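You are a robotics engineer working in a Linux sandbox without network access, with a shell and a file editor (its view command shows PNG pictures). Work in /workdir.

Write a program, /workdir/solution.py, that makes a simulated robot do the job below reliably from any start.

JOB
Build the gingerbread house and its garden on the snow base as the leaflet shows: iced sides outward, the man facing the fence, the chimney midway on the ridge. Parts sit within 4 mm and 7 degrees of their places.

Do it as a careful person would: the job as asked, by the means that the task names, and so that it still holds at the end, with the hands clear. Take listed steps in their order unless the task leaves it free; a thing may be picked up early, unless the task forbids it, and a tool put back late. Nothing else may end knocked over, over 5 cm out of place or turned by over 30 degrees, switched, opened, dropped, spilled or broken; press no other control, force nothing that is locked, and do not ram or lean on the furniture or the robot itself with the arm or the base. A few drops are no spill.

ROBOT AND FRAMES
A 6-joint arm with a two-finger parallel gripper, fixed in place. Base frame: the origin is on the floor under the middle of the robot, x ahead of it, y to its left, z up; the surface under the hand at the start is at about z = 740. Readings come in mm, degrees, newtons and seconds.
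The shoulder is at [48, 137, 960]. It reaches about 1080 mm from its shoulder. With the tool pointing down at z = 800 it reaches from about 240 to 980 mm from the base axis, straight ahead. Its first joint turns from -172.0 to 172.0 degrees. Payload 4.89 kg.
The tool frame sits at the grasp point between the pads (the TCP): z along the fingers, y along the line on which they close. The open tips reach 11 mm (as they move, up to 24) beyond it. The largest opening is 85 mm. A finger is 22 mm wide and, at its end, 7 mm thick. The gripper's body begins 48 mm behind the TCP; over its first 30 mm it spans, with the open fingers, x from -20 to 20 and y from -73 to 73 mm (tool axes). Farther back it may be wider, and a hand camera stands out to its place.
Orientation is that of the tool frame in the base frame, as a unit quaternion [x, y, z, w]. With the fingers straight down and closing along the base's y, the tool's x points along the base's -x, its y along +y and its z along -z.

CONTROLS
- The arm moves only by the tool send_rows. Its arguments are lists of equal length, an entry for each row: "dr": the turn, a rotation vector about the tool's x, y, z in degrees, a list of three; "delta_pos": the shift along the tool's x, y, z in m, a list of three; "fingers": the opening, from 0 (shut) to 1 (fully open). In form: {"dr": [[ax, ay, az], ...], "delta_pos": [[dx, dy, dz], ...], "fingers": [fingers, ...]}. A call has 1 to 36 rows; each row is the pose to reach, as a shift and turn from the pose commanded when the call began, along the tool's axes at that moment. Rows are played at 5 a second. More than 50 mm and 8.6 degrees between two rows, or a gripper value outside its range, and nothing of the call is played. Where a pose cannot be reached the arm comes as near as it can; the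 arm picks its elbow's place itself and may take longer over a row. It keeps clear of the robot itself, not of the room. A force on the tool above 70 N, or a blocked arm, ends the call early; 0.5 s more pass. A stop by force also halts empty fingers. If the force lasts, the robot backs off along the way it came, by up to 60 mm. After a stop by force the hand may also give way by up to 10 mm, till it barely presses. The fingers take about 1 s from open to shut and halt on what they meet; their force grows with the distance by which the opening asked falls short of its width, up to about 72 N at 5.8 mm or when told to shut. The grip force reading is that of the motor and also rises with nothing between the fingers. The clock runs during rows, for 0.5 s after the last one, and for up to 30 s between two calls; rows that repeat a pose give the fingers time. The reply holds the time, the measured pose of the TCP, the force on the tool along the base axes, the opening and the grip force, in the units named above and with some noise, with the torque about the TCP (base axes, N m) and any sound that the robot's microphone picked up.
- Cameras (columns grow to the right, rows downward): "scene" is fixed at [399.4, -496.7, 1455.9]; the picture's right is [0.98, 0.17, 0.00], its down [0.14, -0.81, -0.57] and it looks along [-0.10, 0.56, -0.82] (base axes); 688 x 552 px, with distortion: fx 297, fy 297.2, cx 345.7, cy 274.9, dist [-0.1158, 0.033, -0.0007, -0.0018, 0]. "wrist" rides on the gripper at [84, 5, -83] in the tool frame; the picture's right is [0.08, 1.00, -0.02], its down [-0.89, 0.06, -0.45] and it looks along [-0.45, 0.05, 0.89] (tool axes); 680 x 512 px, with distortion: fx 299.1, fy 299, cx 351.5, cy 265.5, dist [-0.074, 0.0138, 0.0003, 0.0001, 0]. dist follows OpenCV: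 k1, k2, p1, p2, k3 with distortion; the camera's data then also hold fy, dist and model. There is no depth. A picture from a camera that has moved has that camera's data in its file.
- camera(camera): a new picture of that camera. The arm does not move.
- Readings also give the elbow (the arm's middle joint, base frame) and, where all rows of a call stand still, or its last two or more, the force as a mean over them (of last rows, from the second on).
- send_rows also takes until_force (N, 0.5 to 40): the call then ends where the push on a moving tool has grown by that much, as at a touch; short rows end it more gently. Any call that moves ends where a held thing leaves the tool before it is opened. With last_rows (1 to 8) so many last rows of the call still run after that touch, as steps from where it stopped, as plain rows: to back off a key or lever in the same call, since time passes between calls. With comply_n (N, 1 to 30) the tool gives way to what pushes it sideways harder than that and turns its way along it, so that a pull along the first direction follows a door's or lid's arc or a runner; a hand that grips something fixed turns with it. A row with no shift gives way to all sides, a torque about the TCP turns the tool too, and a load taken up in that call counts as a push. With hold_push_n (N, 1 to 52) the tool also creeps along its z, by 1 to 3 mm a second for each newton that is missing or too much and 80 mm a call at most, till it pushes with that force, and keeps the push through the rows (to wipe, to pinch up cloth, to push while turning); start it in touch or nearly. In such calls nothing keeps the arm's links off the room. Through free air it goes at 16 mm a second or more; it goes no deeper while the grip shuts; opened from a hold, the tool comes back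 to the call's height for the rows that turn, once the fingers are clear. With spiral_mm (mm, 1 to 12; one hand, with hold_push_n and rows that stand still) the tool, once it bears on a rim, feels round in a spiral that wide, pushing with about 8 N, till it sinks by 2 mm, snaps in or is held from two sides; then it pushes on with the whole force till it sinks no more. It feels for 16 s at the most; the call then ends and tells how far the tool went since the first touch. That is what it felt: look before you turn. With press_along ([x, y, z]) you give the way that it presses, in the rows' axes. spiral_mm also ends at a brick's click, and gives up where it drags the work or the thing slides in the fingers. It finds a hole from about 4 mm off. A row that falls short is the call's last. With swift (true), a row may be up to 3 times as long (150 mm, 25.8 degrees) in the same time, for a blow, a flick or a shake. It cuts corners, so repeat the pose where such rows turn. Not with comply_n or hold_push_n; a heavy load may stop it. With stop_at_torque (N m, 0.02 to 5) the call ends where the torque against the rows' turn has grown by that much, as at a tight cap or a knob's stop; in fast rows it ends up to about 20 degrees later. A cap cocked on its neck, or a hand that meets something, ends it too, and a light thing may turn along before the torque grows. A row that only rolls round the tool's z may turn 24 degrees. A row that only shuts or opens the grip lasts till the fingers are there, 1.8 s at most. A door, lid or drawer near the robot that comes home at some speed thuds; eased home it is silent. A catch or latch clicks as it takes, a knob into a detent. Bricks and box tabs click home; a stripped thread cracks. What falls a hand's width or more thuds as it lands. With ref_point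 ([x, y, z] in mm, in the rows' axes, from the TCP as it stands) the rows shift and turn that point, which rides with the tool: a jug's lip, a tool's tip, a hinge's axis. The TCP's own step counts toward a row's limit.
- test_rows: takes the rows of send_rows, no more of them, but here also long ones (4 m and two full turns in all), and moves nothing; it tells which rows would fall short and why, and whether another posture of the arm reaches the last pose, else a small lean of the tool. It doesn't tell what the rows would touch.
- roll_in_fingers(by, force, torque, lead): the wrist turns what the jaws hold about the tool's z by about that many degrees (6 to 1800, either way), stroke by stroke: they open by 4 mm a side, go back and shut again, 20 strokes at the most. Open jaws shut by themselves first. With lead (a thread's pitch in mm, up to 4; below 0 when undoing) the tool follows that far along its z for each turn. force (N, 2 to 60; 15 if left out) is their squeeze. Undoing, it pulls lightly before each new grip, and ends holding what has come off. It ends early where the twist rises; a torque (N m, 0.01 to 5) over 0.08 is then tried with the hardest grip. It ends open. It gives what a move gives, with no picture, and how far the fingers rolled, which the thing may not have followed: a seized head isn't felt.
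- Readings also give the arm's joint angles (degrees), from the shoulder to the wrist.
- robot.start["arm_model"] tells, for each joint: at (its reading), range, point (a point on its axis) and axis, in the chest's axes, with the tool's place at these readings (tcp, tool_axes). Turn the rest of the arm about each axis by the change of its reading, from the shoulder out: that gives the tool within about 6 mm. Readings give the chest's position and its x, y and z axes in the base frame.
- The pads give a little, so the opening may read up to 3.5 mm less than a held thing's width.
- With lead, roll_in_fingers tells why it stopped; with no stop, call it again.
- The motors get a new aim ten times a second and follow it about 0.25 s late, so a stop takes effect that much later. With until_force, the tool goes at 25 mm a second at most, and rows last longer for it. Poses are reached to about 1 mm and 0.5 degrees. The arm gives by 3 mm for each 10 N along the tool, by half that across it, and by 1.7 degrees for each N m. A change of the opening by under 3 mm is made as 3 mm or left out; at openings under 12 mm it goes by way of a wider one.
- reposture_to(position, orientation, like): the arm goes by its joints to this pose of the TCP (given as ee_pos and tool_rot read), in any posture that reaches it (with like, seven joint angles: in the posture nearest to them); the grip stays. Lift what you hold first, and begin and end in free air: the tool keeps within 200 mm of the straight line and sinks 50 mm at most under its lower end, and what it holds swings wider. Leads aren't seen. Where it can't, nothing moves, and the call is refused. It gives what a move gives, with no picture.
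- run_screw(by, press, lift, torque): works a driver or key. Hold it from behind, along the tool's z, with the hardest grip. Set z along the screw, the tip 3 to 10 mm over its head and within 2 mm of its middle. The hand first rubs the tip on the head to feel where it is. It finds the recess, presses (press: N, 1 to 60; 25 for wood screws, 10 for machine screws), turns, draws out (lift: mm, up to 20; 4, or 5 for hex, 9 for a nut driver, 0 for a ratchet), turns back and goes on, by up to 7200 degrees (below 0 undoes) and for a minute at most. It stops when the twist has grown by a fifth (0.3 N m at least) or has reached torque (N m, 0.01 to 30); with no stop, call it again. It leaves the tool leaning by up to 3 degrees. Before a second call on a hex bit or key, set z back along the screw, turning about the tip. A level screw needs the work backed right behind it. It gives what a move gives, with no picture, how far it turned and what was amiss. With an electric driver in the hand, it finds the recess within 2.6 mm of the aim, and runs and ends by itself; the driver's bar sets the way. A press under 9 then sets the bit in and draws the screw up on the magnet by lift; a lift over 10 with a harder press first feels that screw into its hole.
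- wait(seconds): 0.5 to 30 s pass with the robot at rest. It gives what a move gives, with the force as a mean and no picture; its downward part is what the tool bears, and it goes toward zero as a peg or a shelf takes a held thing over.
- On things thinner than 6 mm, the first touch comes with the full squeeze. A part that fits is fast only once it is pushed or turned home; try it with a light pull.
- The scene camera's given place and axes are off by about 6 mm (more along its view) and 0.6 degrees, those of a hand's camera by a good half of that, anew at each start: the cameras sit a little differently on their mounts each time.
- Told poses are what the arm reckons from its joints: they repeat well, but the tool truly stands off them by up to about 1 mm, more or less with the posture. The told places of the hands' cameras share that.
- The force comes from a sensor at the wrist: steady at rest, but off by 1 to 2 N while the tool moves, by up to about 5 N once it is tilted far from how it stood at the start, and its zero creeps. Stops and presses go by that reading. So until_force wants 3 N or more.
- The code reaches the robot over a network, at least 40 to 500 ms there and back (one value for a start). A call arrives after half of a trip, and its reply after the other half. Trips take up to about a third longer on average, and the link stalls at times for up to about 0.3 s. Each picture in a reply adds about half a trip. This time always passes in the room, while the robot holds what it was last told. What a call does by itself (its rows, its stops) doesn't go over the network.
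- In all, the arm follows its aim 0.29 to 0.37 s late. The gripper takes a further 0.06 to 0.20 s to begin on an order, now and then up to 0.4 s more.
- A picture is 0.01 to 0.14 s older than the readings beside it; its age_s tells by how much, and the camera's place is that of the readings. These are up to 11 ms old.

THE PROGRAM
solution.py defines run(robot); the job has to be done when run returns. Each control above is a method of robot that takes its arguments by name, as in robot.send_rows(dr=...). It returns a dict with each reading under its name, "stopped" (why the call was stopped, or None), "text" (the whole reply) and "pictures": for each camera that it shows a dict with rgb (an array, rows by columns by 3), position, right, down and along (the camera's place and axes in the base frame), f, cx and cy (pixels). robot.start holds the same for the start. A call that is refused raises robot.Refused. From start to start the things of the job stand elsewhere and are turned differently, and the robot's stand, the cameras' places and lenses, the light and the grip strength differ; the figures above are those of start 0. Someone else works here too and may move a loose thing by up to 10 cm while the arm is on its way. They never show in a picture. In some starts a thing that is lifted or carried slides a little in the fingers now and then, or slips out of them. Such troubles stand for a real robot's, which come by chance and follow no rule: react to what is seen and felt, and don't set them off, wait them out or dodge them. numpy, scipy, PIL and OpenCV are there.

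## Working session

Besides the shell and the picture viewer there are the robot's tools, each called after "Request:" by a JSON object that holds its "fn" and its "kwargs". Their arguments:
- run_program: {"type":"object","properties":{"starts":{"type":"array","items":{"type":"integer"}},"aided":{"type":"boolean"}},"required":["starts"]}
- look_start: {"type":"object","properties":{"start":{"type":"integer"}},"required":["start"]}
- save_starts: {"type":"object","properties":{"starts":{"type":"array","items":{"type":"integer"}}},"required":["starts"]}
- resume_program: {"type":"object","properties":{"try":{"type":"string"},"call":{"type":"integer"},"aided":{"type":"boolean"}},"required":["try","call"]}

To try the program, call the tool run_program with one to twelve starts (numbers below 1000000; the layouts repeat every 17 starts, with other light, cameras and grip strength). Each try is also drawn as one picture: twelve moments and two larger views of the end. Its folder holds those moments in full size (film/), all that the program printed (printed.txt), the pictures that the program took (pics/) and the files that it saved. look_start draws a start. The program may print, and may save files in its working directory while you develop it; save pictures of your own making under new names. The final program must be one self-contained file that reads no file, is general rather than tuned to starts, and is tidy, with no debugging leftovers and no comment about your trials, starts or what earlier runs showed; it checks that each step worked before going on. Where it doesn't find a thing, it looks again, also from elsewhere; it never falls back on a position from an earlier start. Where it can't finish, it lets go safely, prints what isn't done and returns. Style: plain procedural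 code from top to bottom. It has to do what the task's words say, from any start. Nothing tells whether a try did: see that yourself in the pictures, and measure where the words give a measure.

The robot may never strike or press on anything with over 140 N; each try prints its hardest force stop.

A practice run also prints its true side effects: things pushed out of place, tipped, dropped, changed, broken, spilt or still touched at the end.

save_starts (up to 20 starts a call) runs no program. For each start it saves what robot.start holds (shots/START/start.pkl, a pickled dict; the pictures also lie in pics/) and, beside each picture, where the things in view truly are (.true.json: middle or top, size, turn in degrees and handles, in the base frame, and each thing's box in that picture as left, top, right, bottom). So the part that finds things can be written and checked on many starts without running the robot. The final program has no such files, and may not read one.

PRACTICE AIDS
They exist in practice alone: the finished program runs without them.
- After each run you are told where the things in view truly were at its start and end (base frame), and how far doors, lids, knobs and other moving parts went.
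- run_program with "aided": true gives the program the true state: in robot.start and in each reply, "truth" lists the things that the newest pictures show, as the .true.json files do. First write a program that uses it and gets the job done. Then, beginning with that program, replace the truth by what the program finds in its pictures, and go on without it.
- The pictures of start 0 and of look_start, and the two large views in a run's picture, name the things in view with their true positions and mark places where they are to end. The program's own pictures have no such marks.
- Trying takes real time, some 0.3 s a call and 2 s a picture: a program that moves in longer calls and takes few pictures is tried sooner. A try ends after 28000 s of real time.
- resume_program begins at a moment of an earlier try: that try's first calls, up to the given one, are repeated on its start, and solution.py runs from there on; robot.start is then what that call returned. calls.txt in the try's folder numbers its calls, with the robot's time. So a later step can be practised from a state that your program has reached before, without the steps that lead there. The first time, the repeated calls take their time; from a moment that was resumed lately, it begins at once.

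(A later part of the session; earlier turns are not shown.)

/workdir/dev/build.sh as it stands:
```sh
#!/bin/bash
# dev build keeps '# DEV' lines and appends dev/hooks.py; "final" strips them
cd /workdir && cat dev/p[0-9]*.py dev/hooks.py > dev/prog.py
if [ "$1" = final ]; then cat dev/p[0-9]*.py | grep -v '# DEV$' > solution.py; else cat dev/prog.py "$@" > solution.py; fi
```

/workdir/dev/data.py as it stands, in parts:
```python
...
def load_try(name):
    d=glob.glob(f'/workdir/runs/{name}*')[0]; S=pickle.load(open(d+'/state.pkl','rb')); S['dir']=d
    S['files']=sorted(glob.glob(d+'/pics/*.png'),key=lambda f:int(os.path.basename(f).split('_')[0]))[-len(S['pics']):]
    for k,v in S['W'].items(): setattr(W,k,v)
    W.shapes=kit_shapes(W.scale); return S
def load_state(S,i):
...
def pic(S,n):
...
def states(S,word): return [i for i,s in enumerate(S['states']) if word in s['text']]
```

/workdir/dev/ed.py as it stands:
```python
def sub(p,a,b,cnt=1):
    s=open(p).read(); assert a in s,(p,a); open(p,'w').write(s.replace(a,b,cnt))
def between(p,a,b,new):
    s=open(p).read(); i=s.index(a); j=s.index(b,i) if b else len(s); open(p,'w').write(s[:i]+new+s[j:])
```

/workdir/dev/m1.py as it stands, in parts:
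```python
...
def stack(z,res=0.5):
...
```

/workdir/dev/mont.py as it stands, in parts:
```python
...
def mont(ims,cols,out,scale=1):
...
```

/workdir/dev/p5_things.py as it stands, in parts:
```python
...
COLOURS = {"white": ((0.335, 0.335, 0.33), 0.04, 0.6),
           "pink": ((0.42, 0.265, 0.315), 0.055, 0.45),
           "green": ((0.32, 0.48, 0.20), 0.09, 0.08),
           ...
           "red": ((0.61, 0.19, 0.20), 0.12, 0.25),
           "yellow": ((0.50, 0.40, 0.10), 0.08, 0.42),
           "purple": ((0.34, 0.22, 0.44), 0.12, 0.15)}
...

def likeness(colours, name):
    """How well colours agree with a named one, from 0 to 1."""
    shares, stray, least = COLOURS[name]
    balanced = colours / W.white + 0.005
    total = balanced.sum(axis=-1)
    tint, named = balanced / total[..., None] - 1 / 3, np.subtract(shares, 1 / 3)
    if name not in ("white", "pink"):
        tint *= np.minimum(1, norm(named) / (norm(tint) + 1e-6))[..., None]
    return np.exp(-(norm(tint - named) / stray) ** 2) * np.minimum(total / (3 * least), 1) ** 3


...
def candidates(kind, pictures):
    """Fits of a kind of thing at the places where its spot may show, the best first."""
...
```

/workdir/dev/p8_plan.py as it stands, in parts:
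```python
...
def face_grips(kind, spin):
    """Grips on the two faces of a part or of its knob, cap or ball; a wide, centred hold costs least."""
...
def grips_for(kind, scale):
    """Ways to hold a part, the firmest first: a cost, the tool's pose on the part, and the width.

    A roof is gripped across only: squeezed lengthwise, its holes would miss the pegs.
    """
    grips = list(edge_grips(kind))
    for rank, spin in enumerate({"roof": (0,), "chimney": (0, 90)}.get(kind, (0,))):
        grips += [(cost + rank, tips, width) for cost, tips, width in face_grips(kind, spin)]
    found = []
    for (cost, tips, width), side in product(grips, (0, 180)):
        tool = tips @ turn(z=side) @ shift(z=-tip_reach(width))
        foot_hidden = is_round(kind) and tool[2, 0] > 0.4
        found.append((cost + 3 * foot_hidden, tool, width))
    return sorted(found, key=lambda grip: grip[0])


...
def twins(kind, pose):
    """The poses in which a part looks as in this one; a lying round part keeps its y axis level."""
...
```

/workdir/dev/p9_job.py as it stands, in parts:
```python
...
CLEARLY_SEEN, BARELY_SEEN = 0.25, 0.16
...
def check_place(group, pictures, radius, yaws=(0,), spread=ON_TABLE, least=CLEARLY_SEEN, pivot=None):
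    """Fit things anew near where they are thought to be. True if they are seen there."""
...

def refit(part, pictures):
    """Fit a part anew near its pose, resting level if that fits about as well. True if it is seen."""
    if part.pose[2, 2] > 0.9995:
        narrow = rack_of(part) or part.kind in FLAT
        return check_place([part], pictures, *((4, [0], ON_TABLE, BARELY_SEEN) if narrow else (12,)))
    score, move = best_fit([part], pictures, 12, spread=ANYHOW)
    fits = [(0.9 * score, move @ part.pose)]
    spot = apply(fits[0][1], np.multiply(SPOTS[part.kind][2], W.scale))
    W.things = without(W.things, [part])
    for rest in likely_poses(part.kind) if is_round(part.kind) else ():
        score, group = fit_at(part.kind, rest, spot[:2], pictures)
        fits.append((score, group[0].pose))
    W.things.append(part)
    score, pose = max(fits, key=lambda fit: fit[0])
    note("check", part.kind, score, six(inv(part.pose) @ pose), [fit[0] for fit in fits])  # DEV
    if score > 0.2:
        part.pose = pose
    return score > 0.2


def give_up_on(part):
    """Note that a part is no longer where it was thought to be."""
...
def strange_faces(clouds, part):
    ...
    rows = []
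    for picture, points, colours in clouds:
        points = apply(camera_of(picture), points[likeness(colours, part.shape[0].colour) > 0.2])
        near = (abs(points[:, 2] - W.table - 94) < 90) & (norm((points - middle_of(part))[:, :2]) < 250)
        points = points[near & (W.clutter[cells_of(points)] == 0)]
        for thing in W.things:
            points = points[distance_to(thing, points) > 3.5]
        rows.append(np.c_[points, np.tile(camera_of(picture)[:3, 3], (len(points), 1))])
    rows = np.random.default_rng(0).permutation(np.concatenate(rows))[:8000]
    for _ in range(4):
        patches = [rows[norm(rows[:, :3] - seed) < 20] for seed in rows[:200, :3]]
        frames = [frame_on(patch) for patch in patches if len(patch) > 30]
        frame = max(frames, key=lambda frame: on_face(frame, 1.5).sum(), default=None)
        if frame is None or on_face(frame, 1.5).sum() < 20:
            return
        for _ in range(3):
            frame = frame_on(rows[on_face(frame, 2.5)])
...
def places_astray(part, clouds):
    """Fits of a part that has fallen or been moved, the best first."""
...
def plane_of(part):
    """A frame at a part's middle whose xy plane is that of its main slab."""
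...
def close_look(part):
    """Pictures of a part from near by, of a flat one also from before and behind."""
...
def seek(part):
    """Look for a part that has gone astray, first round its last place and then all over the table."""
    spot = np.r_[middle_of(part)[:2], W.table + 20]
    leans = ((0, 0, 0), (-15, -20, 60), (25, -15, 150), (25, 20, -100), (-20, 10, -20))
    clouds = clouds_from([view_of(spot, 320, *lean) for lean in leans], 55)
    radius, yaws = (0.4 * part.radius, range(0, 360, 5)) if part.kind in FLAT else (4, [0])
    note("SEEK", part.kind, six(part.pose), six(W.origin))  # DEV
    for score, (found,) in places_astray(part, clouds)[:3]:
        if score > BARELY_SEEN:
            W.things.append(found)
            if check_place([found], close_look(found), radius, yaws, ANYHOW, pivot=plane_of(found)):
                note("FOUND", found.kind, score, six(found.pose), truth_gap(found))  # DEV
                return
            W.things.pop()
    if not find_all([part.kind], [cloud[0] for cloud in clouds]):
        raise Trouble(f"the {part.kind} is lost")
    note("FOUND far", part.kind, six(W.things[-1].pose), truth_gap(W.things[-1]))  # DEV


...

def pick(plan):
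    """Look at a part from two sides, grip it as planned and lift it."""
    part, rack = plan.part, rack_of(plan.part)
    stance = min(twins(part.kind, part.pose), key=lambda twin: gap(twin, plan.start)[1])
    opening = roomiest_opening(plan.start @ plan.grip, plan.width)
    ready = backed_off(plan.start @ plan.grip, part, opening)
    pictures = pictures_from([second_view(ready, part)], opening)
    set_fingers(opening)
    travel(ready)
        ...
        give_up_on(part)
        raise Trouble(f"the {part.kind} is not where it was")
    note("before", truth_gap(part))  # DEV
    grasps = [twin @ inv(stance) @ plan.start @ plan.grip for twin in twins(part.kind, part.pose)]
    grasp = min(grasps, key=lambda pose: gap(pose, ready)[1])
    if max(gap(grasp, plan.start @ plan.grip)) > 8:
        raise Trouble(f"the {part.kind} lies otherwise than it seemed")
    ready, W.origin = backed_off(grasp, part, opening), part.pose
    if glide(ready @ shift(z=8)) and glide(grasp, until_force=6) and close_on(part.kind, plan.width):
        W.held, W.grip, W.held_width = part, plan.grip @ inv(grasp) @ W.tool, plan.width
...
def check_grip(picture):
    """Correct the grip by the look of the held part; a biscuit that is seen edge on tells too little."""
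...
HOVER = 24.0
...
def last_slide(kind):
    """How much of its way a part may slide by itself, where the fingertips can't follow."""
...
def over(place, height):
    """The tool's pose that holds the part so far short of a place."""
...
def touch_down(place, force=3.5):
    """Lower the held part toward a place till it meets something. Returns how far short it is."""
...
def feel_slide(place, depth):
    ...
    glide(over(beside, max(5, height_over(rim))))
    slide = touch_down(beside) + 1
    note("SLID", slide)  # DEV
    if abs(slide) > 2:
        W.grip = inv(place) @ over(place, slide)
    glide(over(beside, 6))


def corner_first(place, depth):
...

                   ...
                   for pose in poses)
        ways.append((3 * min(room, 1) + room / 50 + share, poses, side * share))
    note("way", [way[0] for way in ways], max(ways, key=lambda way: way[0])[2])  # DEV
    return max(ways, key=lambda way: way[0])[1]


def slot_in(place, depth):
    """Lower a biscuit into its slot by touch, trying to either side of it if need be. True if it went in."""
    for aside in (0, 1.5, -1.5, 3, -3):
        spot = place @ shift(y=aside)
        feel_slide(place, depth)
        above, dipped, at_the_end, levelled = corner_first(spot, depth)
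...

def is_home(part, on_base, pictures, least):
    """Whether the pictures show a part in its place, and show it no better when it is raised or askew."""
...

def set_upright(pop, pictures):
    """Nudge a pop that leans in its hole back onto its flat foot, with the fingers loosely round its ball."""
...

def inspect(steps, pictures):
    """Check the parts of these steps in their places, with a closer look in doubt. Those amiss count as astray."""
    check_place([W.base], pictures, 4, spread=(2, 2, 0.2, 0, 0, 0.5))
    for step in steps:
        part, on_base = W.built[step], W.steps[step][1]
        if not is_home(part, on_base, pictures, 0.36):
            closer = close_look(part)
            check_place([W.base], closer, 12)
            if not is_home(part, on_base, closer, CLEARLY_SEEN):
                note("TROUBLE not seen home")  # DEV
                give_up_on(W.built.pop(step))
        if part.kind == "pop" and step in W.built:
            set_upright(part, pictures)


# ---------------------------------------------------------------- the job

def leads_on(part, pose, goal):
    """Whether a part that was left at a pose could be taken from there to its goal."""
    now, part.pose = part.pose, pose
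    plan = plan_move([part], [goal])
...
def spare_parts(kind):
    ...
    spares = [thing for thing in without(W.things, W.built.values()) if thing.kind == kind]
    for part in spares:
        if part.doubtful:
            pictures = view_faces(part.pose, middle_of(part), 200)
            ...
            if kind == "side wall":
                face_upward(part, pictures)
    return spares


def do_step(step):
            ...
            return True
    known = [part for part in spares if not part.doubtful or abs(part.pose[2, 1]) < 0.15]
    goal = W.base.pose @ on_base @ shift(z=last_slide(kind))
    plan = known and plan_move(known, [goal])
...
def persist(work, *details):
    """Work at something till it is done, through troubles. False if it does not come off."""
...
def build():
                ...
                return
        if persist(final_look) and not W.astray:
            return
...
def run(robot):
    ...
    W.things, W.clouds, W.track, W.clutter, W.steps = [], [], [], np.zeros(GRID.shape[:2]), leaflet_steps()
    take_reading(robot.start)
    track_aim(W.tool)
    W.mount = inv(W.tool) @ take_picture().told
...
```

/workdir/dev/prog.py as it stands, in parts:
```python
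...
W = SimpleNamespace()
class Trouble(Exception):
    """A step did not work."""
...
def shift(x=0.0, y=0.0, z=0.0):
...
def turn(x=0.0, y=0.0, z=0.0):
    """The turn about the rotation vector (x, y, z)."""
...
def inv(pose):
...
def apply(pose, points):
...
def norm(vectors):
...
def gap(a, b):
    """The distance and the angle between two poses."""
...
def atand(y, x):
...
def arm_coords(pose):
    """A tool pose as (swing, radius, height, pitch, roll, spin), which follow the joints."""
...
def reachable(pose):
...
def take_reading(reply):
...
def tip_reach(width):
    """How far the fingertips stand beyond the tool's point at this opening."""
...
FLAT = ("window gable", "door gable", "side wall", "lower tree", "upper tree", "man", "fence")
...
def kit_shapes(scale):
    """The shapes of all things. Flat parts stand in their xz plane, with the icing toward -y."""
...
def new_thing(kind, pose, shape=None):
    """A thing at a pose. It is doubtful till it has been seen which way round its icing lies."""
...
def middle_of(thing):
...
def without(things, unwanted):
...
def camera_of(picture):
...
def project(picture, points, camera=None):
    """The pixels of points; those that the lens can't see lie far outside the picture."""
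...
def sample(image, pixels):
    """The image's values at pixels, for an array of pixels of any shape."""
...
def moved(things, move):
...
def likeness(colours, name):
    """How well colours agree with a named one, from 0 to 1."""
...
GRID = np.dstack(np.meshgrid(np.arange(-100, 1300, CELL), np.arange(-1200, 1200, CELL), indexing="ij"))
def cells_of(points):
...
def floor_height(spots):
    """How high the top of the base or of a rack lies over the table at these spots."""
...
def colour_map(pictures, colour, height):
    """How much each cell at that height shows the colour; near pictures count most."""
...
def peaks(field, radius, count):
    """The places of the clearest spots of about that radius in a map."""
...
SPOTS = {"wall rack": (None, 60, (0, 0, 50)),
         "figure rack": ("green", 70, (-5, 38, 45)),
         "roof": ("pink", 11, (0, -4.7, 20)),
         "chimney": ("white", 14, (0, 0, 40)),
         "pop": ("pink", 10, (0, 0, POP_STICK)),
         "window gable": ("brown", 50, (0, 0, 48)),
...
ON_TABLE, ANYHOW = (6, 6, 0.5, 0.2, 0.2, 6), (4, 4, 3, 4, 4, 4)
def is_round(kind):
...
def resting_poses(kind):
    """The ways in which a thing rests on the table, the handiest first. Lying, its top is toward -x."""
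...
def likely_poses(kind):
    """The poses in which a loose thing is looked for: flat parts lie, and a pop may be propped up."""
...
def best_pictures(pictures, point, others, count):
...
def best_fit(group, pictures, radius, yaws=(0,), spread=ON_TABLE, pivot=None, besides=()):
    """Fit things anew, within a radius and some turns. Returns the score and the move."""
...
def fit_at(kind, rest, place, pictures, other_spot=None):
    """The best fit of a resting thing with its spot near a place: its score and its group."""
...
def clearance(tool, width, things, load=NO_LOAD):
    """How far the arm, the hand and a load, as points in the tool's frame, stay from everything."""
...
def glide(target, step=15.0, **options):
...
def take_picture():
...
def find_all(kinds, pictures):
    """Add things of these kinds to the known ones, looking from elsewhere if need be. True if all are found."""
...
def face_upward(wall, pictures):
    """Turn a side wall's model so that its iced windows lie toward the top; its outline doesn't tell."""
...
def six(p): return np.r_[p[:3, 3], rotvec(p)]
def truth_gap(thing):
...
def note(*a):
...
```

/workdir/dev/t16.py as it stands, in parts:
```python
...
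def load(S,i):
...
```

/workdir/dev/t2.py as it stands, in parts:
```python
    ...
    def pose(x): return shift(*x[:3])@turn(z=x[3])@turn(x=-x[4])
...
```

```bash
cd /workdir/dev && python - <<'E'
from ed import *
P='p9_job.py'
sub('p8_plan.py','''    A roof is gripped across only: squeezed lengthwise, its holes would miss the pegs.
''','''    A roof is gripped across only: squeezed lengthwise, its holes would miss the pegs.
    A fence is best gripped by its ends, as it turns easily between pads on its faces.
''')
sub('p8_plan.py','''    for rank, spin in enumerate({"roof": (0,), "chimney": (0, 90)}.get(kind, (0,))):
        grips += [(cost + rank, tips, width) for cost, tips, width in face_grips(kind, spin)]''','''    for spin, extra in {"fence": ((90, 0), (0, 4)), "chimney": ((0, 0), (90, 1))}.get(kind, [(0, 0)]):
        grips += [(cost + extra, tips, width) for cost, tips, width in face_grips(kind, spin)]''')
between(P,'''    for score, (found,) in places_astray(part, clouds)[:3]:''','''    if not find_all([part.kind]''','''    best, most = None, CLEARLY_SEEN
    for score, (found,) in places_astray(part, clouds)[:3]:
        if score > max(BARELY_SEEN, most - 0.2) and most < 0.52:
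            W.things.append(found)
            score, move = best_fit([found], close_look(found), radius, yaws, ANYHOW, plane_of(found))
            note("closer", score, six(found.pose))  # DEV
            if score > most:
                best, most = moved([found], move), score
            W.things.pop()
    if best:
        W.things += best
        note("FOUND", part.kind, most, six(best[0].pose), truth_gap(best[0]))  # DEV
        return  # DEV
''')
sub(P,'''        return  # DEV
    if not find_all([part.kind], [cloud[0] for cloud in clouds]):
        raise Trouble(f"the {part.kind} is lost")
    note("FOUND far", part.kind, six(W.things[-1].pose), truth_gap(W.things[-1]))  # DEV
''','''    elif not find_all([part.kind], [cloud[0] for cloud in clouds]):
        raise Trouble(f"the {part.kind} is lost")
''')
sub(P,'''    slide = touch_down(beside) + 1
    note("SLID", slide)  # DEV
    if abs(slide) > 2:
        W.grip = inv(place) @ over(place, slide)
    glide(over(beside, 6))
''','''    slide = touch_down(beside) + 0.3
    note("SLID", slide)  # DEV
    glide(over(beside, slide + 6))
    if slide > HOVER - 2:
        raise Trouble(f"something is in the way of the {W.held.kind}")
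    if abs(slide) > 1.8:
        W.grip = inv(place) @ over(place, slide)
    if W.held_width > 10:
        check_grip(take_picture())
''')
sub(P,'3 * min(room, 1) + room / 50 + share, poses, side * share))','3 * min(room, 1) + share + W.dice.random() / 10, poses))')
sub(P,'max(ways, key=lambda way: way[0])[2])  # DEV','(-1, -.7, 0, 1, .7, 0)[np.argmax([way[0] for way in ways])])  # DEV')
sub(P,'''    for aside in (0, 1.5, -1.5, 3, -3):
        spot = place @ shift(y=aside)
''','''    for aside in (0, 1.3, -1.3, 2.6, -2.6):
        spot = place @ shift(y=aside)
''')
between(P,'def is_home(','def set_upright(','''def fit_in_place(part, on_base, pictures):
    """Fit a part in its place, and also raised or askew. Returns the best fit's score and whether that is home."""
    place = min(twins(part.kind, W.base.pose @ on_base), key=lambda twin: gap(twin, part.pose)[1])
    believed, part.pose = part.pose, place
    plane = plane_of(part)
    score, move = best_fit([part], pictures, 2, spread=(1.5, 1.5, 1.5, 4, 4, 4))
    fits = [(1.2 * score, move), best_fit([part], pictures, 16, range(-30, 31, 5), ANYHOW, plane)]
    if part.kind in FLAT:
        fits.append(best_fit([part], pictures, 16, range(-15, 16, 5), ANYHOW, plane @ turn(y=90)))
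    score, move = max(fits, key=lambda fit: fit[0])
    distance, angle = gap(move @ plane, plane)
    note("placed", part.kind, score, distance, angle, truth_gap(part), np.round([fit[0] for fit in fits], 2).tolist())  # DEV
    home = distance < {"pop": 8, "chimney": 3.5}.get(part.kind, 4.2) and (angle < 5.5 or is_round(part.kind))
    part.pose = believed if score < CLEARLY_SEEN else place if home else move @ place
    return score, home


''')
between(P,'def inspect(steps','# ---------------------------------------------------------------- the job','''def inspect(steps, pictures):
    """Check the parts of these steps in their places, with a closer look in doubt. A step amiss counts as undone."""
    check_place([W.base], pictures, 4, spread=(2, 2, 0.2, 0, 0, 0.5))
    for step in steps:
        part, on_base = W.built[step], W.steps[step][1]
        score, home = fit_in_place(part, on_base, pictures)
        if score < 0.36 or not home:
            closer = close_look(part)
            check_place([W.base], closer, 12)
            score, home = fit_in_place(part, on_base, closer)
        if score < CLEARLY_SEEN or not home:
            note("TROUBLE not seen home")  # DEV
            del W.built[step]
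            if score < 0.45 or is_round(part.kind):
                give_up_on(part)
        elif part.kind == "pop":
            set_upright(part, pictures)


''')
between(P,'''    for part in spares:
        if gap(part.pose, W.base.pose @ on_base)''','''    known = [part''','''    wanted = new_thing(kind, W.base.pose @ on_base)
    spares = [part for part in spares if norm(middle_of(part) - middle_of(wanted)) < 2 * part.radius] or spares
    for part in spares:
        if norm(middle_of(part) - middle_of(wanted)) < 3 and not part.doubtful and any(
                gap(twin, wanted.pose)[1] < 4 + 6 * is_round(kind) for twin in twins(kind, part.pose)):
            W.built[step] = part
            return True
''')
sub(P,'goal = W.base.pose @ on_base @ shift(z=last_slide(kind))','goal = wanted.pose @ shift(z=last_slide(kind))')
sub(P,'if persist(final_look) and not W.astray:','if persist(final_look) and len(W.built) == len(W.steps):')
sub(P,'''    take_reading(robot.start)
''','''    W.dice = np.random.default_rng(0)
    take_reading(robot.start)
''')
sub(P,'rows = np.random.default_rng(0).permutation(','rows = W.dice.permutation(')
sub(P,'''def pick(plan):''','''def reach_for(part, grasp, width):
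    """Bring the open fingers round a part; beside a lying biscuit they feel for the ground. True if they got there."""
    if not (part.kind in FLAT and width > 10 and abs(part.pose[2, 1]) > 0.99):
        return glide(grasp, until_force=6)
    if not glide(shift(z=2) @ grasp, until_force=6):
        return False
    glide(shift(z=-4) @ grasp, 0.5, until_force=3)
    note("ground", (W.tool - grasp)[2, 3], W.force)  # DEV
    return glide(shift(z=1 + tip_reach(width) - tip_reach(W.width)) @ W.aim)


def pick(plan):''')
sub(P,'glide(ready @ shift(z=8)) and glide(grasp, until_force=6) and close_on','glide(ready @ shift(z=8)) and reach_for(part, grasp, plan.width) and close_on')
sub('data.py',"W.shapes=kit_shapes(W.scale); return S","W.shapes=kit_shapes(W.scale); W.dice=np.random.default_rng(0); W.clouds=[]; return S")
E
./build.sh; cat t13.py; OMP_NUM_THREADS=1 python - <<'E'
from data import *
S=load_try('035_start241'); i=states(S,'DRAG lower')[0]; load_state(S,i)
part=[t for t in without(W.things,W.built.values()) if t.kind=='lower tree'][0]; k=part.kind
print(six(part.pose),middle_of(part),W.table,part.pose[2,:3]); th=without(W.things,[part])
for f,g,w in grips_for(k,W.scale):
    t=part.pose@g
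    if w>10 and t[2,2]<-.95: print(round(w),reachable(t),clearance(t,w+8,th),arm_coords(t))
print([(round(f,1),round(w),apply(g,[0,0,tip_reach(w)]).round(0).tolist(),round(g[2,2],2)) for f,g,w in grips_for('fence',W.scale)[:24:2]])
E
```

```text
from data import *
import time,prog
def show(tag,p,t0):
    t=p.part; th=without(W.things,[t]); a,b=p.start@p.grip,p.end@p.grip
    print(f'{tag:14s} cost {p.firmness:.1f}/{p.cost:.1f} ',np.round(p.end[2]),'w %.0f'%p.width,'lean',round(atand(norm(p.grip[:2,2]),-p.grip[2,2])),'room %.1f %.1f'%(clearance(a,p.width+8,th),clearance(b,p.width+8,th)),round(time.time()-t0,1))
# dry run of the whole job with an ideal robot
def dry():
    def follow(poses,f=None,**o):
        if sys._getframe(2).f_code.co_name in ('touch_down','set_down'): poses=poses[:-3] or poses[:1]
        for q in poses:
            c=arm_coords(q); st=norm(forearm_end(c))
            if st>816 or abs(c[5])>174: print('   UNREACH',round(st),c[3:].round(),sys._getframe(2).f_code.co_name); break
        W.aim=W.tool=poses[-1]; W.width=W.opening; W.squeeze=5; return True
    pm=prog.plan_move
    def plan_move(parts,places):
        t0=time.time(); p=pm(parts,places)
        if not p: print('  no%d'%round(time.time()-t0),end='')
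        else:
            W.last_w=p.width
            if p.cost>LIM or len(places)>1: show(parts[0].kind+('' if len(places)==1 else ' PARK'),p,t0)
        return p
    prog.give_up_on=lambda p:setattr(p,'pose',shift(*middle_of(p)[:2])@likely_poses(p.kind)[0] if .3<abs(p.pose[2,1])<.9 else on_table(p.kind,p.pose)); prog.view_faces=lambda *a:[]; prog.blemish=lambda s:0; W.verbose=0; _d=prog.drag; prog.drag=lambda p:(lambda t0,r:(print('  DRAG',r,round(time.time()-t0)),r)[1])(time.time(),_d(p)); prog.follow=follow; prog.plan_move=plan_move; prog.take_picture=lambda:None; prog.check_place=lambda *a,**k:True; prog.check_grip=lambda p:None; prog.refit=prog.is_home=lambda *a:True; prog.take_reading=lambda r:0; W.robot=SimpleNamespace(wait=lambda **k:0); W.clouds=[]
    S=load_try('018_start215'); W.picture=pic(S,30)
def persist(f,*a):
    for _ in range(5):
        try:
            if f(*a): return True
        except Trouble as e: print(e); return False
LIM=float(sys.argv[2]) if len(sys.argv)>2 else 0
if __name__=='__main__':
  dry()
  for n in eval(sys.argv[1]):
    if isinstance(n,str): S=load_try(n); load_state(S,states(S,'==')[0])
    else: world(n)
    W.built={}; print('==',n); t00=time.time(); W.spots=[t.pose[:2,3] for t in W.things if t.kind!='leaflet']
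    W.aim=W.tool=arm_pose([0,500,1050,0,0,0]); W.opening=W.width=85; W.astray=[]; W.last_w=0; W.force=np.zeros(3); W.steps=leaflet_steps(); W.robot.Refused=KeyboardInterrupt
    for t in W.things: t.doubtful=False
    persist(clear_the_way); rng=np.random.default_rng(int(sys.argv[3]) if len(sys.argv)>3 else 0)
    for i,(kind,pl) in enumerate(W.steps):
        if len(sys.argv)>3 and kind not in('roof','pop'):
            t=[t for t in without(W.things,W.built.values()) if t.kind==kind]; p=t[0]; hid=t[1:]; r=likely_poses(kind); r=r[rng.integers(len(r))]; W.things=without(W.things,[p]); o=p.pose[:2,3]
            for k in range(999):
                p.pose=shift(*o+(W.base.pose[:2,3]-o)*rng.uniform()+rng.normal(0,40+k/5,2))@turn(z=rng.uniform(0,360))@r; p.pose=shift(z=floor_height(apply(p.pose,edge_points(p.shape))[:,:2]).max())@p.pose
                e=apply(p.pose,edge_points(p.shape))
                if min(distance_to(x,e).min() for x in W.things)>-.5 and not W.clutter[cells_of(e)].any(): break
            W.things.append(p); print('-',kind,np.round(middle_of(p)),np.round(p.pose[2,:3]))
            for h in hid: h.kind='x'
        else: hid=[]
        if not persist(do_step,i): print('FAILED',kind); W.held=None; p.pose=W.base.pose@pl; W.built[i]=p
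        for h in hid: h.kind=kind
    print('total',round(time.time()-t00))
[592.52  44.69 742.49 -87.06  25.9  -21.1 ] [609.75  74.48 742.41] 740.1352591811319 [-0.05 -1.   -0.  ]
43 True 0.5155681879718941 [ -6.43 540.54 763.37  -2.9    1.11 113.58]
43 True 0.5155681879718941 [ -6.43 540.54 763.37  -2.9    1.11 -66.42]
[(np.float64(0.6), 61, [0.0, 0.0, -7.0], np.float64(-1.0)), (np.float64(0.6), 61, [0.0, 0.0, -2.0], np.float64(-1.0)), (np.float64(0.7), 61, [0.0, 0.0, 2.0], np.float64(-1.0)), (np.float64(0.8), 61, [0.0, 0.0, 7.0], np.float64(-1.0)), (np.float64(0.9), 61, [0.0, 0.0, 12.0], np.float64(-1.0)), (np.float64(0.9), 61, [0.0, 5.0, -2.0], np.float64(-0.97)), (np.float64(0.9), 61, [-0.0, -5.0, -2.0], np.float64(-0.97)), (np.float64(1.0), 61, [0.0, 5.0, -7.0], np.float64(-0.97)), (np.float64(1.0), 61, [-0.0, -5.0, -7.0], np.float64(-0.97)), (np.float64(1.0), 61, [0.0, 5.0, 2.0], np.float64(-0.97)), (np.float64(1.0), 61, [-0.0, -5.0, 2.0], np.float64(-0.97)), (np.float64(1.1), 61, [0.0, 0.0, 16.0], np.float64(-1.0))]
```

```bash
cd /workdir/dev && python - <<'E'
from ed import *
P='p9_job.py'
sub(P,'def refit(part, pictures):','''def settle(part):
    """Where a fit nearly has a part resting on the table or on a holder, make it rest there exactly."""
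    middle = middle_of(part)
    for rest in resting_poses(part.kind):
        spin = part.pose @ inv(rest)
        pose = turn(z=atand(spin[1, 0], spin[0, 0])) @ rest
        pose = shift(*(middle - apply(pose, part.middle))[:2], floor_height(middle[:2])) @ pose
        if gap(pose, part.pose)[1] < 3 and norm(apply(pose, part.middle) - middle) < 2.5:
            part.pose = pose


def refit(part, pictures):''')
sub(P,'''    if score > 0.2:
        part.pose = pose
''','''    if score > 0.2:
        part.pose = pose
        settle(part)
''')
sub(P,'''        W.things += best
''','''        W.things += best
        settle(*best)
''')
sub(P,'''                face_upward(part, pictures)
    return spares''','''                face_upward(part, pictures)
            settle(part)
    return spares''')
sub('t13.py','prog.refit=prog.is_home=lambda *a:True;','prog.refit=lambda *a:True; prog.set_upright=lambda *a:0; prog.fit_in_place=lambda p,b,_:(setattr(p,"pose",W.base.pose@b),(1,True))[1];')
E
./build.sh; OMP_NUM_THREADS=1 python t13.py "['032_start238','032_start219','035_start246']" 0 | grep -i "fence\|total\|FAIL\|UNRE\|the " & OMP_NUM_THREADS=1 python t13.py "['032_start222','032_start223','035_start242']" 0 | grep -i "fence\|total\|FAIL\|UNRE\|the "; wait
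```

```text
fence          cost 1.1/1.7  [  0.   0.   1. 746.] w 59 lean 0 room 8.9 5.8 0.9
fence          cost 1.1/1.7  [  0.   0.   1. 746.] w 59 lean 0 room 8.9 5.8 0.1
total 58
fence          cost 1.1/1.6  [  0.   0.   1. 737.] w 60 lean 0 room 9.2 6.2 0.8
fence          cost 1.1/1.6  [  0.   0.   1. 737.] w 60 lean 0 room 9.2 6.2 0.1
total 64
fence          cost 1.0/1.3  [  0.   0.   1. 747.] w 67 lean 0 room 10.2 7.6 0.7
fence          cost 1.0/1.3  [  0.   0.   1. 747.] w 67 lean 0 room 10.2 7.6 0.1
total 61
fence          cost 1.1/1.3  [  0.   0.   1. 742.] w 67 lean 0 room 10.3 7.2 0.6
fence          cost 1.1/1.3  [  0.   0.   1. 742.] w 67 lean 0 room 10.3 7.2 0.1
total 55Traceback (most recent call last):
  File "/workdir/dev/t13.py", line 49, in <module>
    if not persist(do_step,i): print('FAILED',kind); W.held=None; p.pose=W.base.pose@pl; W.built[i]=p
           ~~~~~~~^^^^^^^^^^^
  File "/workdir/dev/t13.py", line 27, in persist
    if f(*a): return True
       ~^^^^
  File "/workdir/dev/prog.py", line 2281, in do_step
    if not spares and not find_all([kind], []):
                          ~~~~~~~~^^^^^^^^^^^^
  File "/workdir/dev/prog.py", line 1268, in find_all
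    group = find(kind, pictures)
  File "/workdir/dev/prog.py", line 1243, in find
    fits = candidates(kind, pictures)
  File "/workdir/dev/prog.py", line 991, in candidates
    field = colour_map(pictures, colour, height + floor_height(GRID)) if colour else 1.0 * (abs(W.heights - 90) < 45)
            ~~~~~~~~~~^^^^^^^^^^^^^^^^^^^^^^^^^^^^^^^^^^^^^^^^^^^^^^^
  File "/workdir/dev/prog.py", line 820, in colour_map
    distance = norm(spots - camera_of(picture)[:3, 3])
                            ~~~~~~~~~^^^^^^^^^
  File "/workdir/dev/prog.py", line 461, in camera_of
    return picture.told @ W.mount_error if picture.hand else picture.told
                                           ^^^^^^^^^^^^
AttributeError: 'NoneType' object has no attribute 'hand'
```

```bash
cd /workdir/dev && grep -h " found " ../runs/03[256]*/log.txt | awk '{print $NF}' | xargs; for n in 242 246; do OMP_NUM_THREADS=1 python t13.py "['035_start$n']" 0 2>&1 | grep -v "^  " | tail -4 | cut -c1-130 & done; wait
```

```text
20 22 22 22 22 22 22 22 22 22 22 22 22 22 22 22 22 22 22 22 22 22
man            cost 1.5/1.6  [  0.   0.   1. 742.] w 7 lean 0 room 25.0 9.2 0.4
fence          cost 1.1/1.3  [  0.   0.   1. 742.] w 67 lean 0 room 10.3 7.2 0.7
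fence          cost 1.1/1.3  [  0.   0.   1. 742.] w 67 lean 0 room 10.3 7.2 0.1
total 60
man            cost 1.5/1.6  [  0.   0.   1. 746.] w 7 lean 0 room 25.0 9.3 0.4
fence          cost 1.1/1.4  [  0.   0.   1. 746.] w 66 lean 0 room 10.0 6.9 0.7
fence          cost 1.1/1.4  [  0.   0.   1. 746.] w 66 lean 0 room 10.0 6.9 0.1
total 64
```

```bash
cd /workdir/dev && grep -h " find \| closer \| found " ../runs/032_start219/log.txt | cut -c1-140 | sed -n 6,30p; for f in ../runs/0[23]*/log.txt; do grep -H " found " $f | awk '$NF!=22{print $1,$NF}'; done
```

```text
c56 p29 t90 find pop (0.24 0.11 0.05) [947.2 -230.5 766.2]
c62 p32 t126 closer (0.18 0.18)
c62 p32 t126 find pop (0.24 0.11 0.05) [947.2 -230.5 766.2]
c68 p35 t138 closer (0.19 0.20)
c68 p35 t138 find red gumdrop (0.86 0.30 0.28) [924.8 31.6 744.9]
c68 p35 t138 find yellow gumdrop (0.79 0.23 0.10) [510.2 -45.5 744.5]
c68 p35 t138 find purple gumdrop (0.90 0.37 0.32) [672.6 109.2 744.8]
c85 p43 t176 find pop (0.29 0.13 0.08) [944.9 -249.5 766.2]
c94 p47 t203 closer (0.22 0.20 0.00 0.00)
c94 p47 t203 find pop (0.29 0.13 0.08) [944.9 -249.5 766.2]
c102 p51 t224 closer (0.20 0.21 0.00 0.00)
c119 p59 t253 find pop (0.29 0.13 0.08) [944.9 -249.5 766.2]
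c129 p64 t278 closer (0.17 0.18 0.10 0.09)
c129 p64 t278 find pop (0.29 0.13 0.08) [944.9 -249.5 766.2]
c139 p69 t301 closer (0.17 0.18 0.10 0.09)
c139 p69 t301 found 1.06 [728.2 337.8 745.1 0.0 0.0 -74.2] [0.0 2.9 -6.7 -0.2 0.2 -0.5] 20
c571 p143 t1114 find pop (0 0) 
c571 p143 t1114 closer ()
c588 p151 t1145 find pop (0.51 0.44 0.26) [679.9 -62.0 748.1]
c606 p160 t1183 closer (0.51 0.29 0.48 0.34 0.19 0.21)
c652 p166 t1255 find pop (0 0) 
c652 p166 t1255 closer ()
c669 p174 t1286 find pop (0.46 0.22 0.20) [620.1 -25.8 748.0]
c687 p183 t1325 closer (0.50 0.34 0.20 0.22 0.12 0.11)
c847 p225 t1626 find window gable (0.08 0.08 0.05) [908.0 844.3 748.9]
../runs/032_start219/log.txt:c139 20
```

```bash
cd /workdir/dev && OMP_NUM_THREADS=1 python - <<'E'
from data import *
S=load_try('032_start219'); i=states(S,'find pop')[0]; load_state(S,i)
P=[pic(S,n) for n in range(3,30)]
T={tuple(t['centre']) for m in S['pics'][:29] for t in m['truth'] or [] if 'pop' in t['name']}; print(T,W.white)
rest=likely_poses('pop')[0]; h=apply(rest,np.multiply(SPOTS['pop'][2],W.scale))[2]
f=colour_map(P,'pink',h+floor_height(GRID)); pk=peaks(f,10,30)
print([(tuple(p.astype(int).tolist()),round(float(f[cells_of(p)]),2)) for p in pk])
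a=(np.clip(f[100:310,200:520],0,1)*255).astype(np.uint8)[::-1,::-1]
best=min(P,key=lambda p:norm(camera_of(p)[:3,3]-(650,-40,745)))
mont([cv2.cvtColor(cv2.resize(a,(680,512)),cv2.COLOR_GRAY2BGR),np.clip(best.rgb,0,255).astype(np.uint8)[:,:,::-1].copy()],2,'/workdir/tmp/a.png')
for q in ((679.9,-62,748),(620,-26,748)): print([ (round(s,2),middle_of(g[0])) for s,g in [max((fit_at('pop',rest,p,P) for p in pk if norm(p-q[:2])<70),key=lambda x:x[0],default=(0,[W.base]))]])
E
```

```text
{(654.0, -21.0, 753.0), (712.0, -77.0, 753.0)} [229.9  221.42 213.1 ]
[((604, 600), 0.78), ((976, -348), 0.84), ((988, -384), 0.82), ((892, -236), 0.44), ((500, 68), 0.48), ((1296, 136), 0.48), ((760, -652), 0.4), ((1200, 524), 0.01), ((596, -316), 0.49), ((1052, -540), 0.28), ((1248, 464), 0.63), ((1284, 280), 0.42), ((792, 524), 0.41), ((744, 172), 0.44), ((932, -172), 0.41), ((876, -344), 0.46), ((796, -376), 0.45), ((1020, 304), 0.38), ((672, -4), 0.75), ((864, -188), 0.4), ((688, -16), 0.8), ((672, 612), 0.4), ((852, -272), 0.4), ((956, -676), 0.28), ((908, 132), 0.38), ((728, -96), 0.82), ((904, 248), 0.38), ((612, -272), 0.42), ((904, 24), 0.38), ((972, -272), 0.38)]
[(np.float64(0.5), array([711.32, -76.34, 753.29]))]
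[(np.float64(0.49), array([654.12, -20.66, 752.79]))]
```

View /workdir/tmp/a.png

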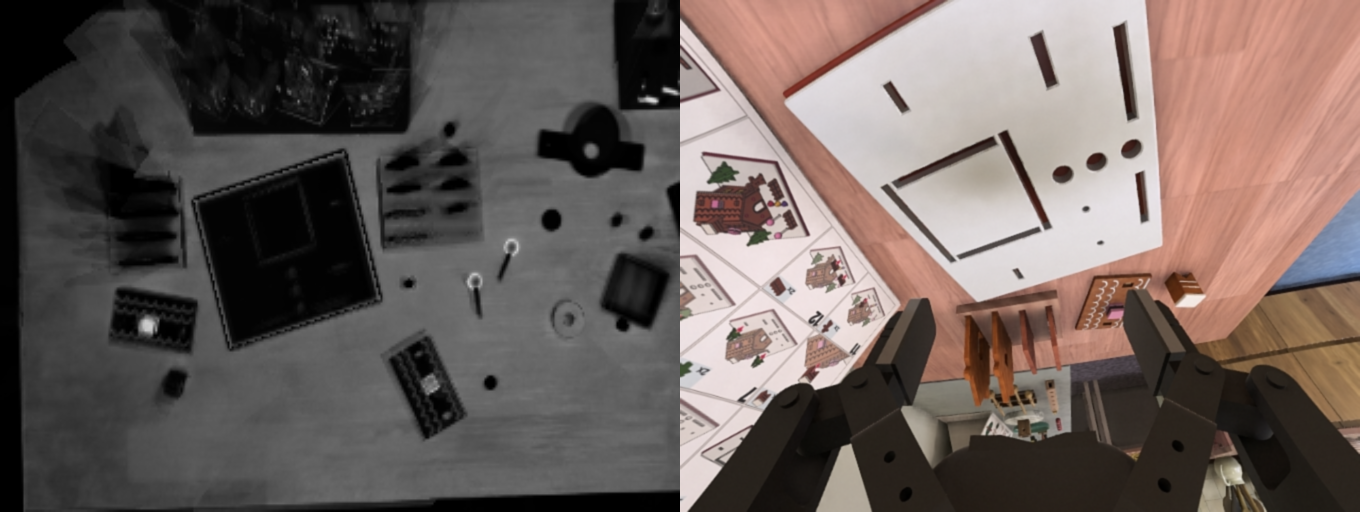

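```bash
cd /workdir
cd dev && cat > t48.py <<'E'
from data import *
seen=set(); R=[]
for f in sorted(glob.glob('../runs/0[123]*/state.pkl'))[::-1]:
    n=f.split('/')[2]
    if n[9:] in seen: continue
    try:
        S=load_try(n); i=states(S,' found ')[0]; load_state(S,i)
    except Exception: continue
    seen.add(n[9:]); P=[pic(S,k) for k in range(3,23,2)]
    if n[9:]=='219': W.things+=[fit_at('pop',likely_poses('pop')[0],np.array(q),P)[1][0] for q in ((680.,-10),(728.,-96))]
    def col(pt):
        c=np.median([sample(p.rgb,project(p,pt[None]+[[0,0,0],[4,0,0],[-4,0,0],[0,4,0],[0,-4,0]])).mean(0) for p in best_pictures(P,pt,[],2)],axis=0)/W.white+.005
        return np.r_[c/c.sum(),c.sum()/3]
    r=dict(n=n)
    for t in W.things:
        if t.kind in('pop','roof') or 'gumdrop' in t.kind: r[t.kind.split()[0]]=col(apply(t.pose,np.multiply(SPOTS[t.kind][2],W.scale)))
    c=np.median(P[1].rgb[:300].reshape(-1,3),axis=0)/W.white+.005; r['table']=np.r_[c/c.sum(),c.sum()/3]; R.append(r)
pickle.dump(R,open('../tmp/cols.pkl','wb'))
im=np.full((560,900,3),255,np.uint8); xy=lambda c:(int((c[0]-.2)*1500),int(560-(c[2]-c[1]+.45)*640))
g=np.stack(np.meshgrid(np.arange(900)/1500+.2,(560-np.arange(560))/640-.45),-1); C=np.stack([g[...,0],(1-g[...,0]-g[...,1])/2,(1-g[...,0]+g[...,1])/2],-1)*2.5*W.white
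for k in ('pink','purple','red','yellow'): im[abs(likeness(C,k)-.5)<.02]=150
for r in R:
    for k,c in dict(pop=(255,0,255),roof=(200,150,255),table=(0,80,120),red=(0,0,255),yellow=(0,200,200),purple=(200,0,80)).items():
        if k in r: cv2.circle(im,xy(r[k]),7 if '219' in r['n'] else 3,c,-1)
cv2.circle(im,xy([1/3]*3),5,0,1); cv2.imwrite('../tmp/a.png',im); print(len(R))
for k in('pop','roof','table'): print(k,np.percentile([r[k] for r in R if k in r],[0,50,100],axis=0).T.round(3).tolist())
E
OMP_NUM_THREADS=1 python t48.py
```

```text
numpy/_core/fromnumeric.py:3860: RuntimeWarning: Mean of empty slice.
  return _methods._mean(a, axis=axis, dtype=dtype,
numpy/_core/_methods.py:144: RuntimeWarning: invalid value encountered in scalar divide
  ret = ret.dtype.type(ret / rcount)
Traceback (most recent call last):
  File "/workdir/dev/t48.py", line 20, in <module>
    g=np.stack(np.meshgrid(np.arange(900)/1500+.2,(560-np.arange(560))/640-.45),-1); C=np.stack([g[...,0],(1-g[...,0]-g[...,1])/2,(1-g[...,0]+g[...,1])/2],-1)*2.5*W.white
                                                                                       ~~~~~~~~~~~~~~~~~~~~~~~~~~~~~~~~~~~~~~~~~~~~~~~~~~~~~~~~~~~~~~~~~~~~~~~~~~~^~~~~~~~
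TypeError: unsupported operand type(s) for *: 'float' and 'NoneType'
```

View /workdir/tmp/a.png

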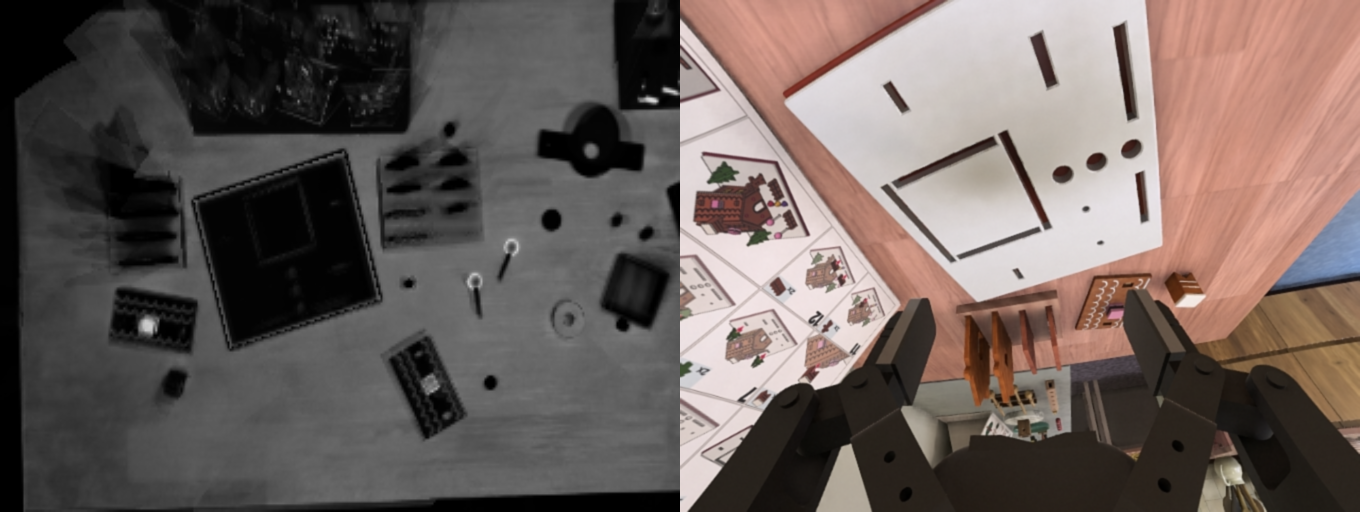

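```bash
cd /workdir/dev && cat > t49.py <<'E'
from data import *
R=pickle.load(open('../tmp/cols.pkl','rb')); W.white=np.ones(3)*200
im=np.full((560,900,3),255,np.uint8); xy=lambda c:(int((c[0]-.2)*1500),int(560-(c[2]-c[1]+.45)*640))
g=np.stack(np.meshgrid(np.arange(900)/1500+.2,(560-np.arange(560))/640-.45),-1); C=np.stack([g[...,0],(1-g[...,0]-g[...,1])/2,(1-g[...,0]+g[...,1])/2],-1)*2.5*W.white
for k in ('pink','purple','red','yellow'): im[abs(likeness(C,k)-.5)<.02]=150
for r in R:
    for k,c in dict(pop=(255,0,255),roof=(0,200,0),table=(0,80,120),red=(0,0,255),yellow=(0,200,200),purple=(200,0,80)).items():
        if k in r and np.isfinite(r[k]).all(): cv2.circle(im,xy(r[k]),7 if '219' in r['n'] else 3,c,-1)
cv2.circle(im,xy([1/3]*3),5,0,1); cv2.imwrite('../tmp/a.png',im); print(len(R))
for k in('pop','roof','table'): print(k,np.nanpercentile([r[k] for r in R if k in r],[0,50,100],axis=0).T.round(3).tolist())
E
python t49.py
```

```text
35
pop [[0.376, 0.413, 0.439], [0.238, 0.262, 0.284], [0.295, 0.33, 0.358], [0.577, 0.772, 0.945]]
roof [[0.38, 0.409, 0.471], [0.243, 0.267, 0.291], [0.265, 0.321, 0.353], [0.59, 0.781, 0.998]]
table [[0.378, 0.407, 0.446], [0.305, 0.332, 0.362], [0.221, 0.26, 0.295], [0.492, 0.638, 0.897]]
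```

View /workdir/tmp/a.png

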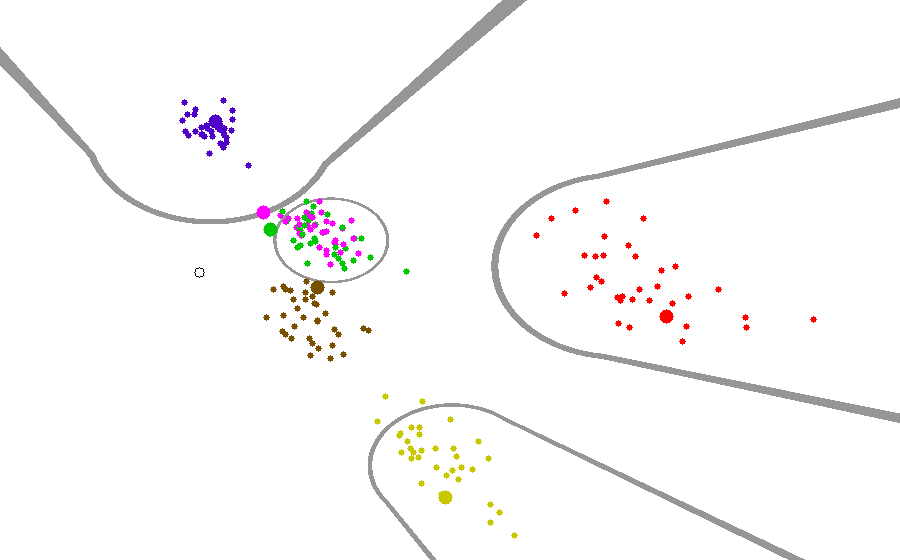

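```bash
cd /workdir/dev && python - <<'E'
from ed import *
P='p3_vision.py' if 'def likeness' in open('p3_vision.py').read() else 'p5_things.py'
sub(P,'"pink": ((0.42, 0.265, 0.315), 0.055, 0.45)','"pink": ((0.413, 0.258, 0.329), 0.048, 0.45)')
sub(P,'"yellow": ((0.50, 0.40, 0.10), 0.08, 0.42)','"yellow": ((0.485, 0.395, 0.12), 0.08, 0.42)')
sub(P,'''    if name not in ("white", "pink"):
''','''    if name == "pink":
        tint -= np.clip((tint - named) @ (0.5, 0, -0.5), -0.03, 0.03)[..., None] * (1, 0, -1)
    elif name != "white":
''')
sub(P,'from 0 to 1."""\n    shares','from 0 to 1. Pink may be bluer or redder, the others purer."""\n    shares')
E
./build.sh; cat > t50.py <<'E'
# offline survey finder on saved runs
from data import *
from multiprocessing import Pool
def work(n):
    try: S=load_try(n); load_state(S,states(S,' found ')[0]); W.white[0]
    except Exception: return ''
    F=list(W.things); st=load_state(S,states(S,'find roof')[0]); P=[pic(S,k) for k in range(3,min(st['pics'],29)+1)]; s=''
    for kind in ["roof","roof","chimney","pop","pop","red gumdrop","yellow gumdrop","purple gumdrop"]:
        fits=candidates(kind,P); sc=[f[0] for f in fits]+[0,0]
        good=[i for i,f in enumerate(fits) if any(t.kind==kind and norm(middle_of(t)-middle_of(f[1][0]))<12 for t in F)]
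        wrong=max([x for i,x in enumerate(sc) if i not in good])
        if not good or sc[good[0]]<.4 or sc[good[0]]-wrong<.1: s+=' %s %s %s;'%(kind,good,np.round(sc[:3],2))
        if fits: W.things+=fits[good[0] if good else 0][1]
    return n[9:]+s+'\n' if s else ''
if __name__=='__main__':
    runs={f.split('/')[2][9:]:f.split('/')[2] for f in sorted(glob.glob('../runs/0[123]*/state.pkl')) if os.path.getsize(f)>3e5}
    print(len(runs)); print(''.join(Pool(2).map(work,list(runs.values()),1)))
E
time OMP_NUM_THREADS=1 python t50.py
```

```text
36
218 yellow gumdrop [] [0.24 0.23 0.21];
219 pop [] [0.61 0.   0.  ]; pop [] [0.6 0.  0. ];

real	4m35.708s
user	9m2.411s
sys	0m3.194s
```

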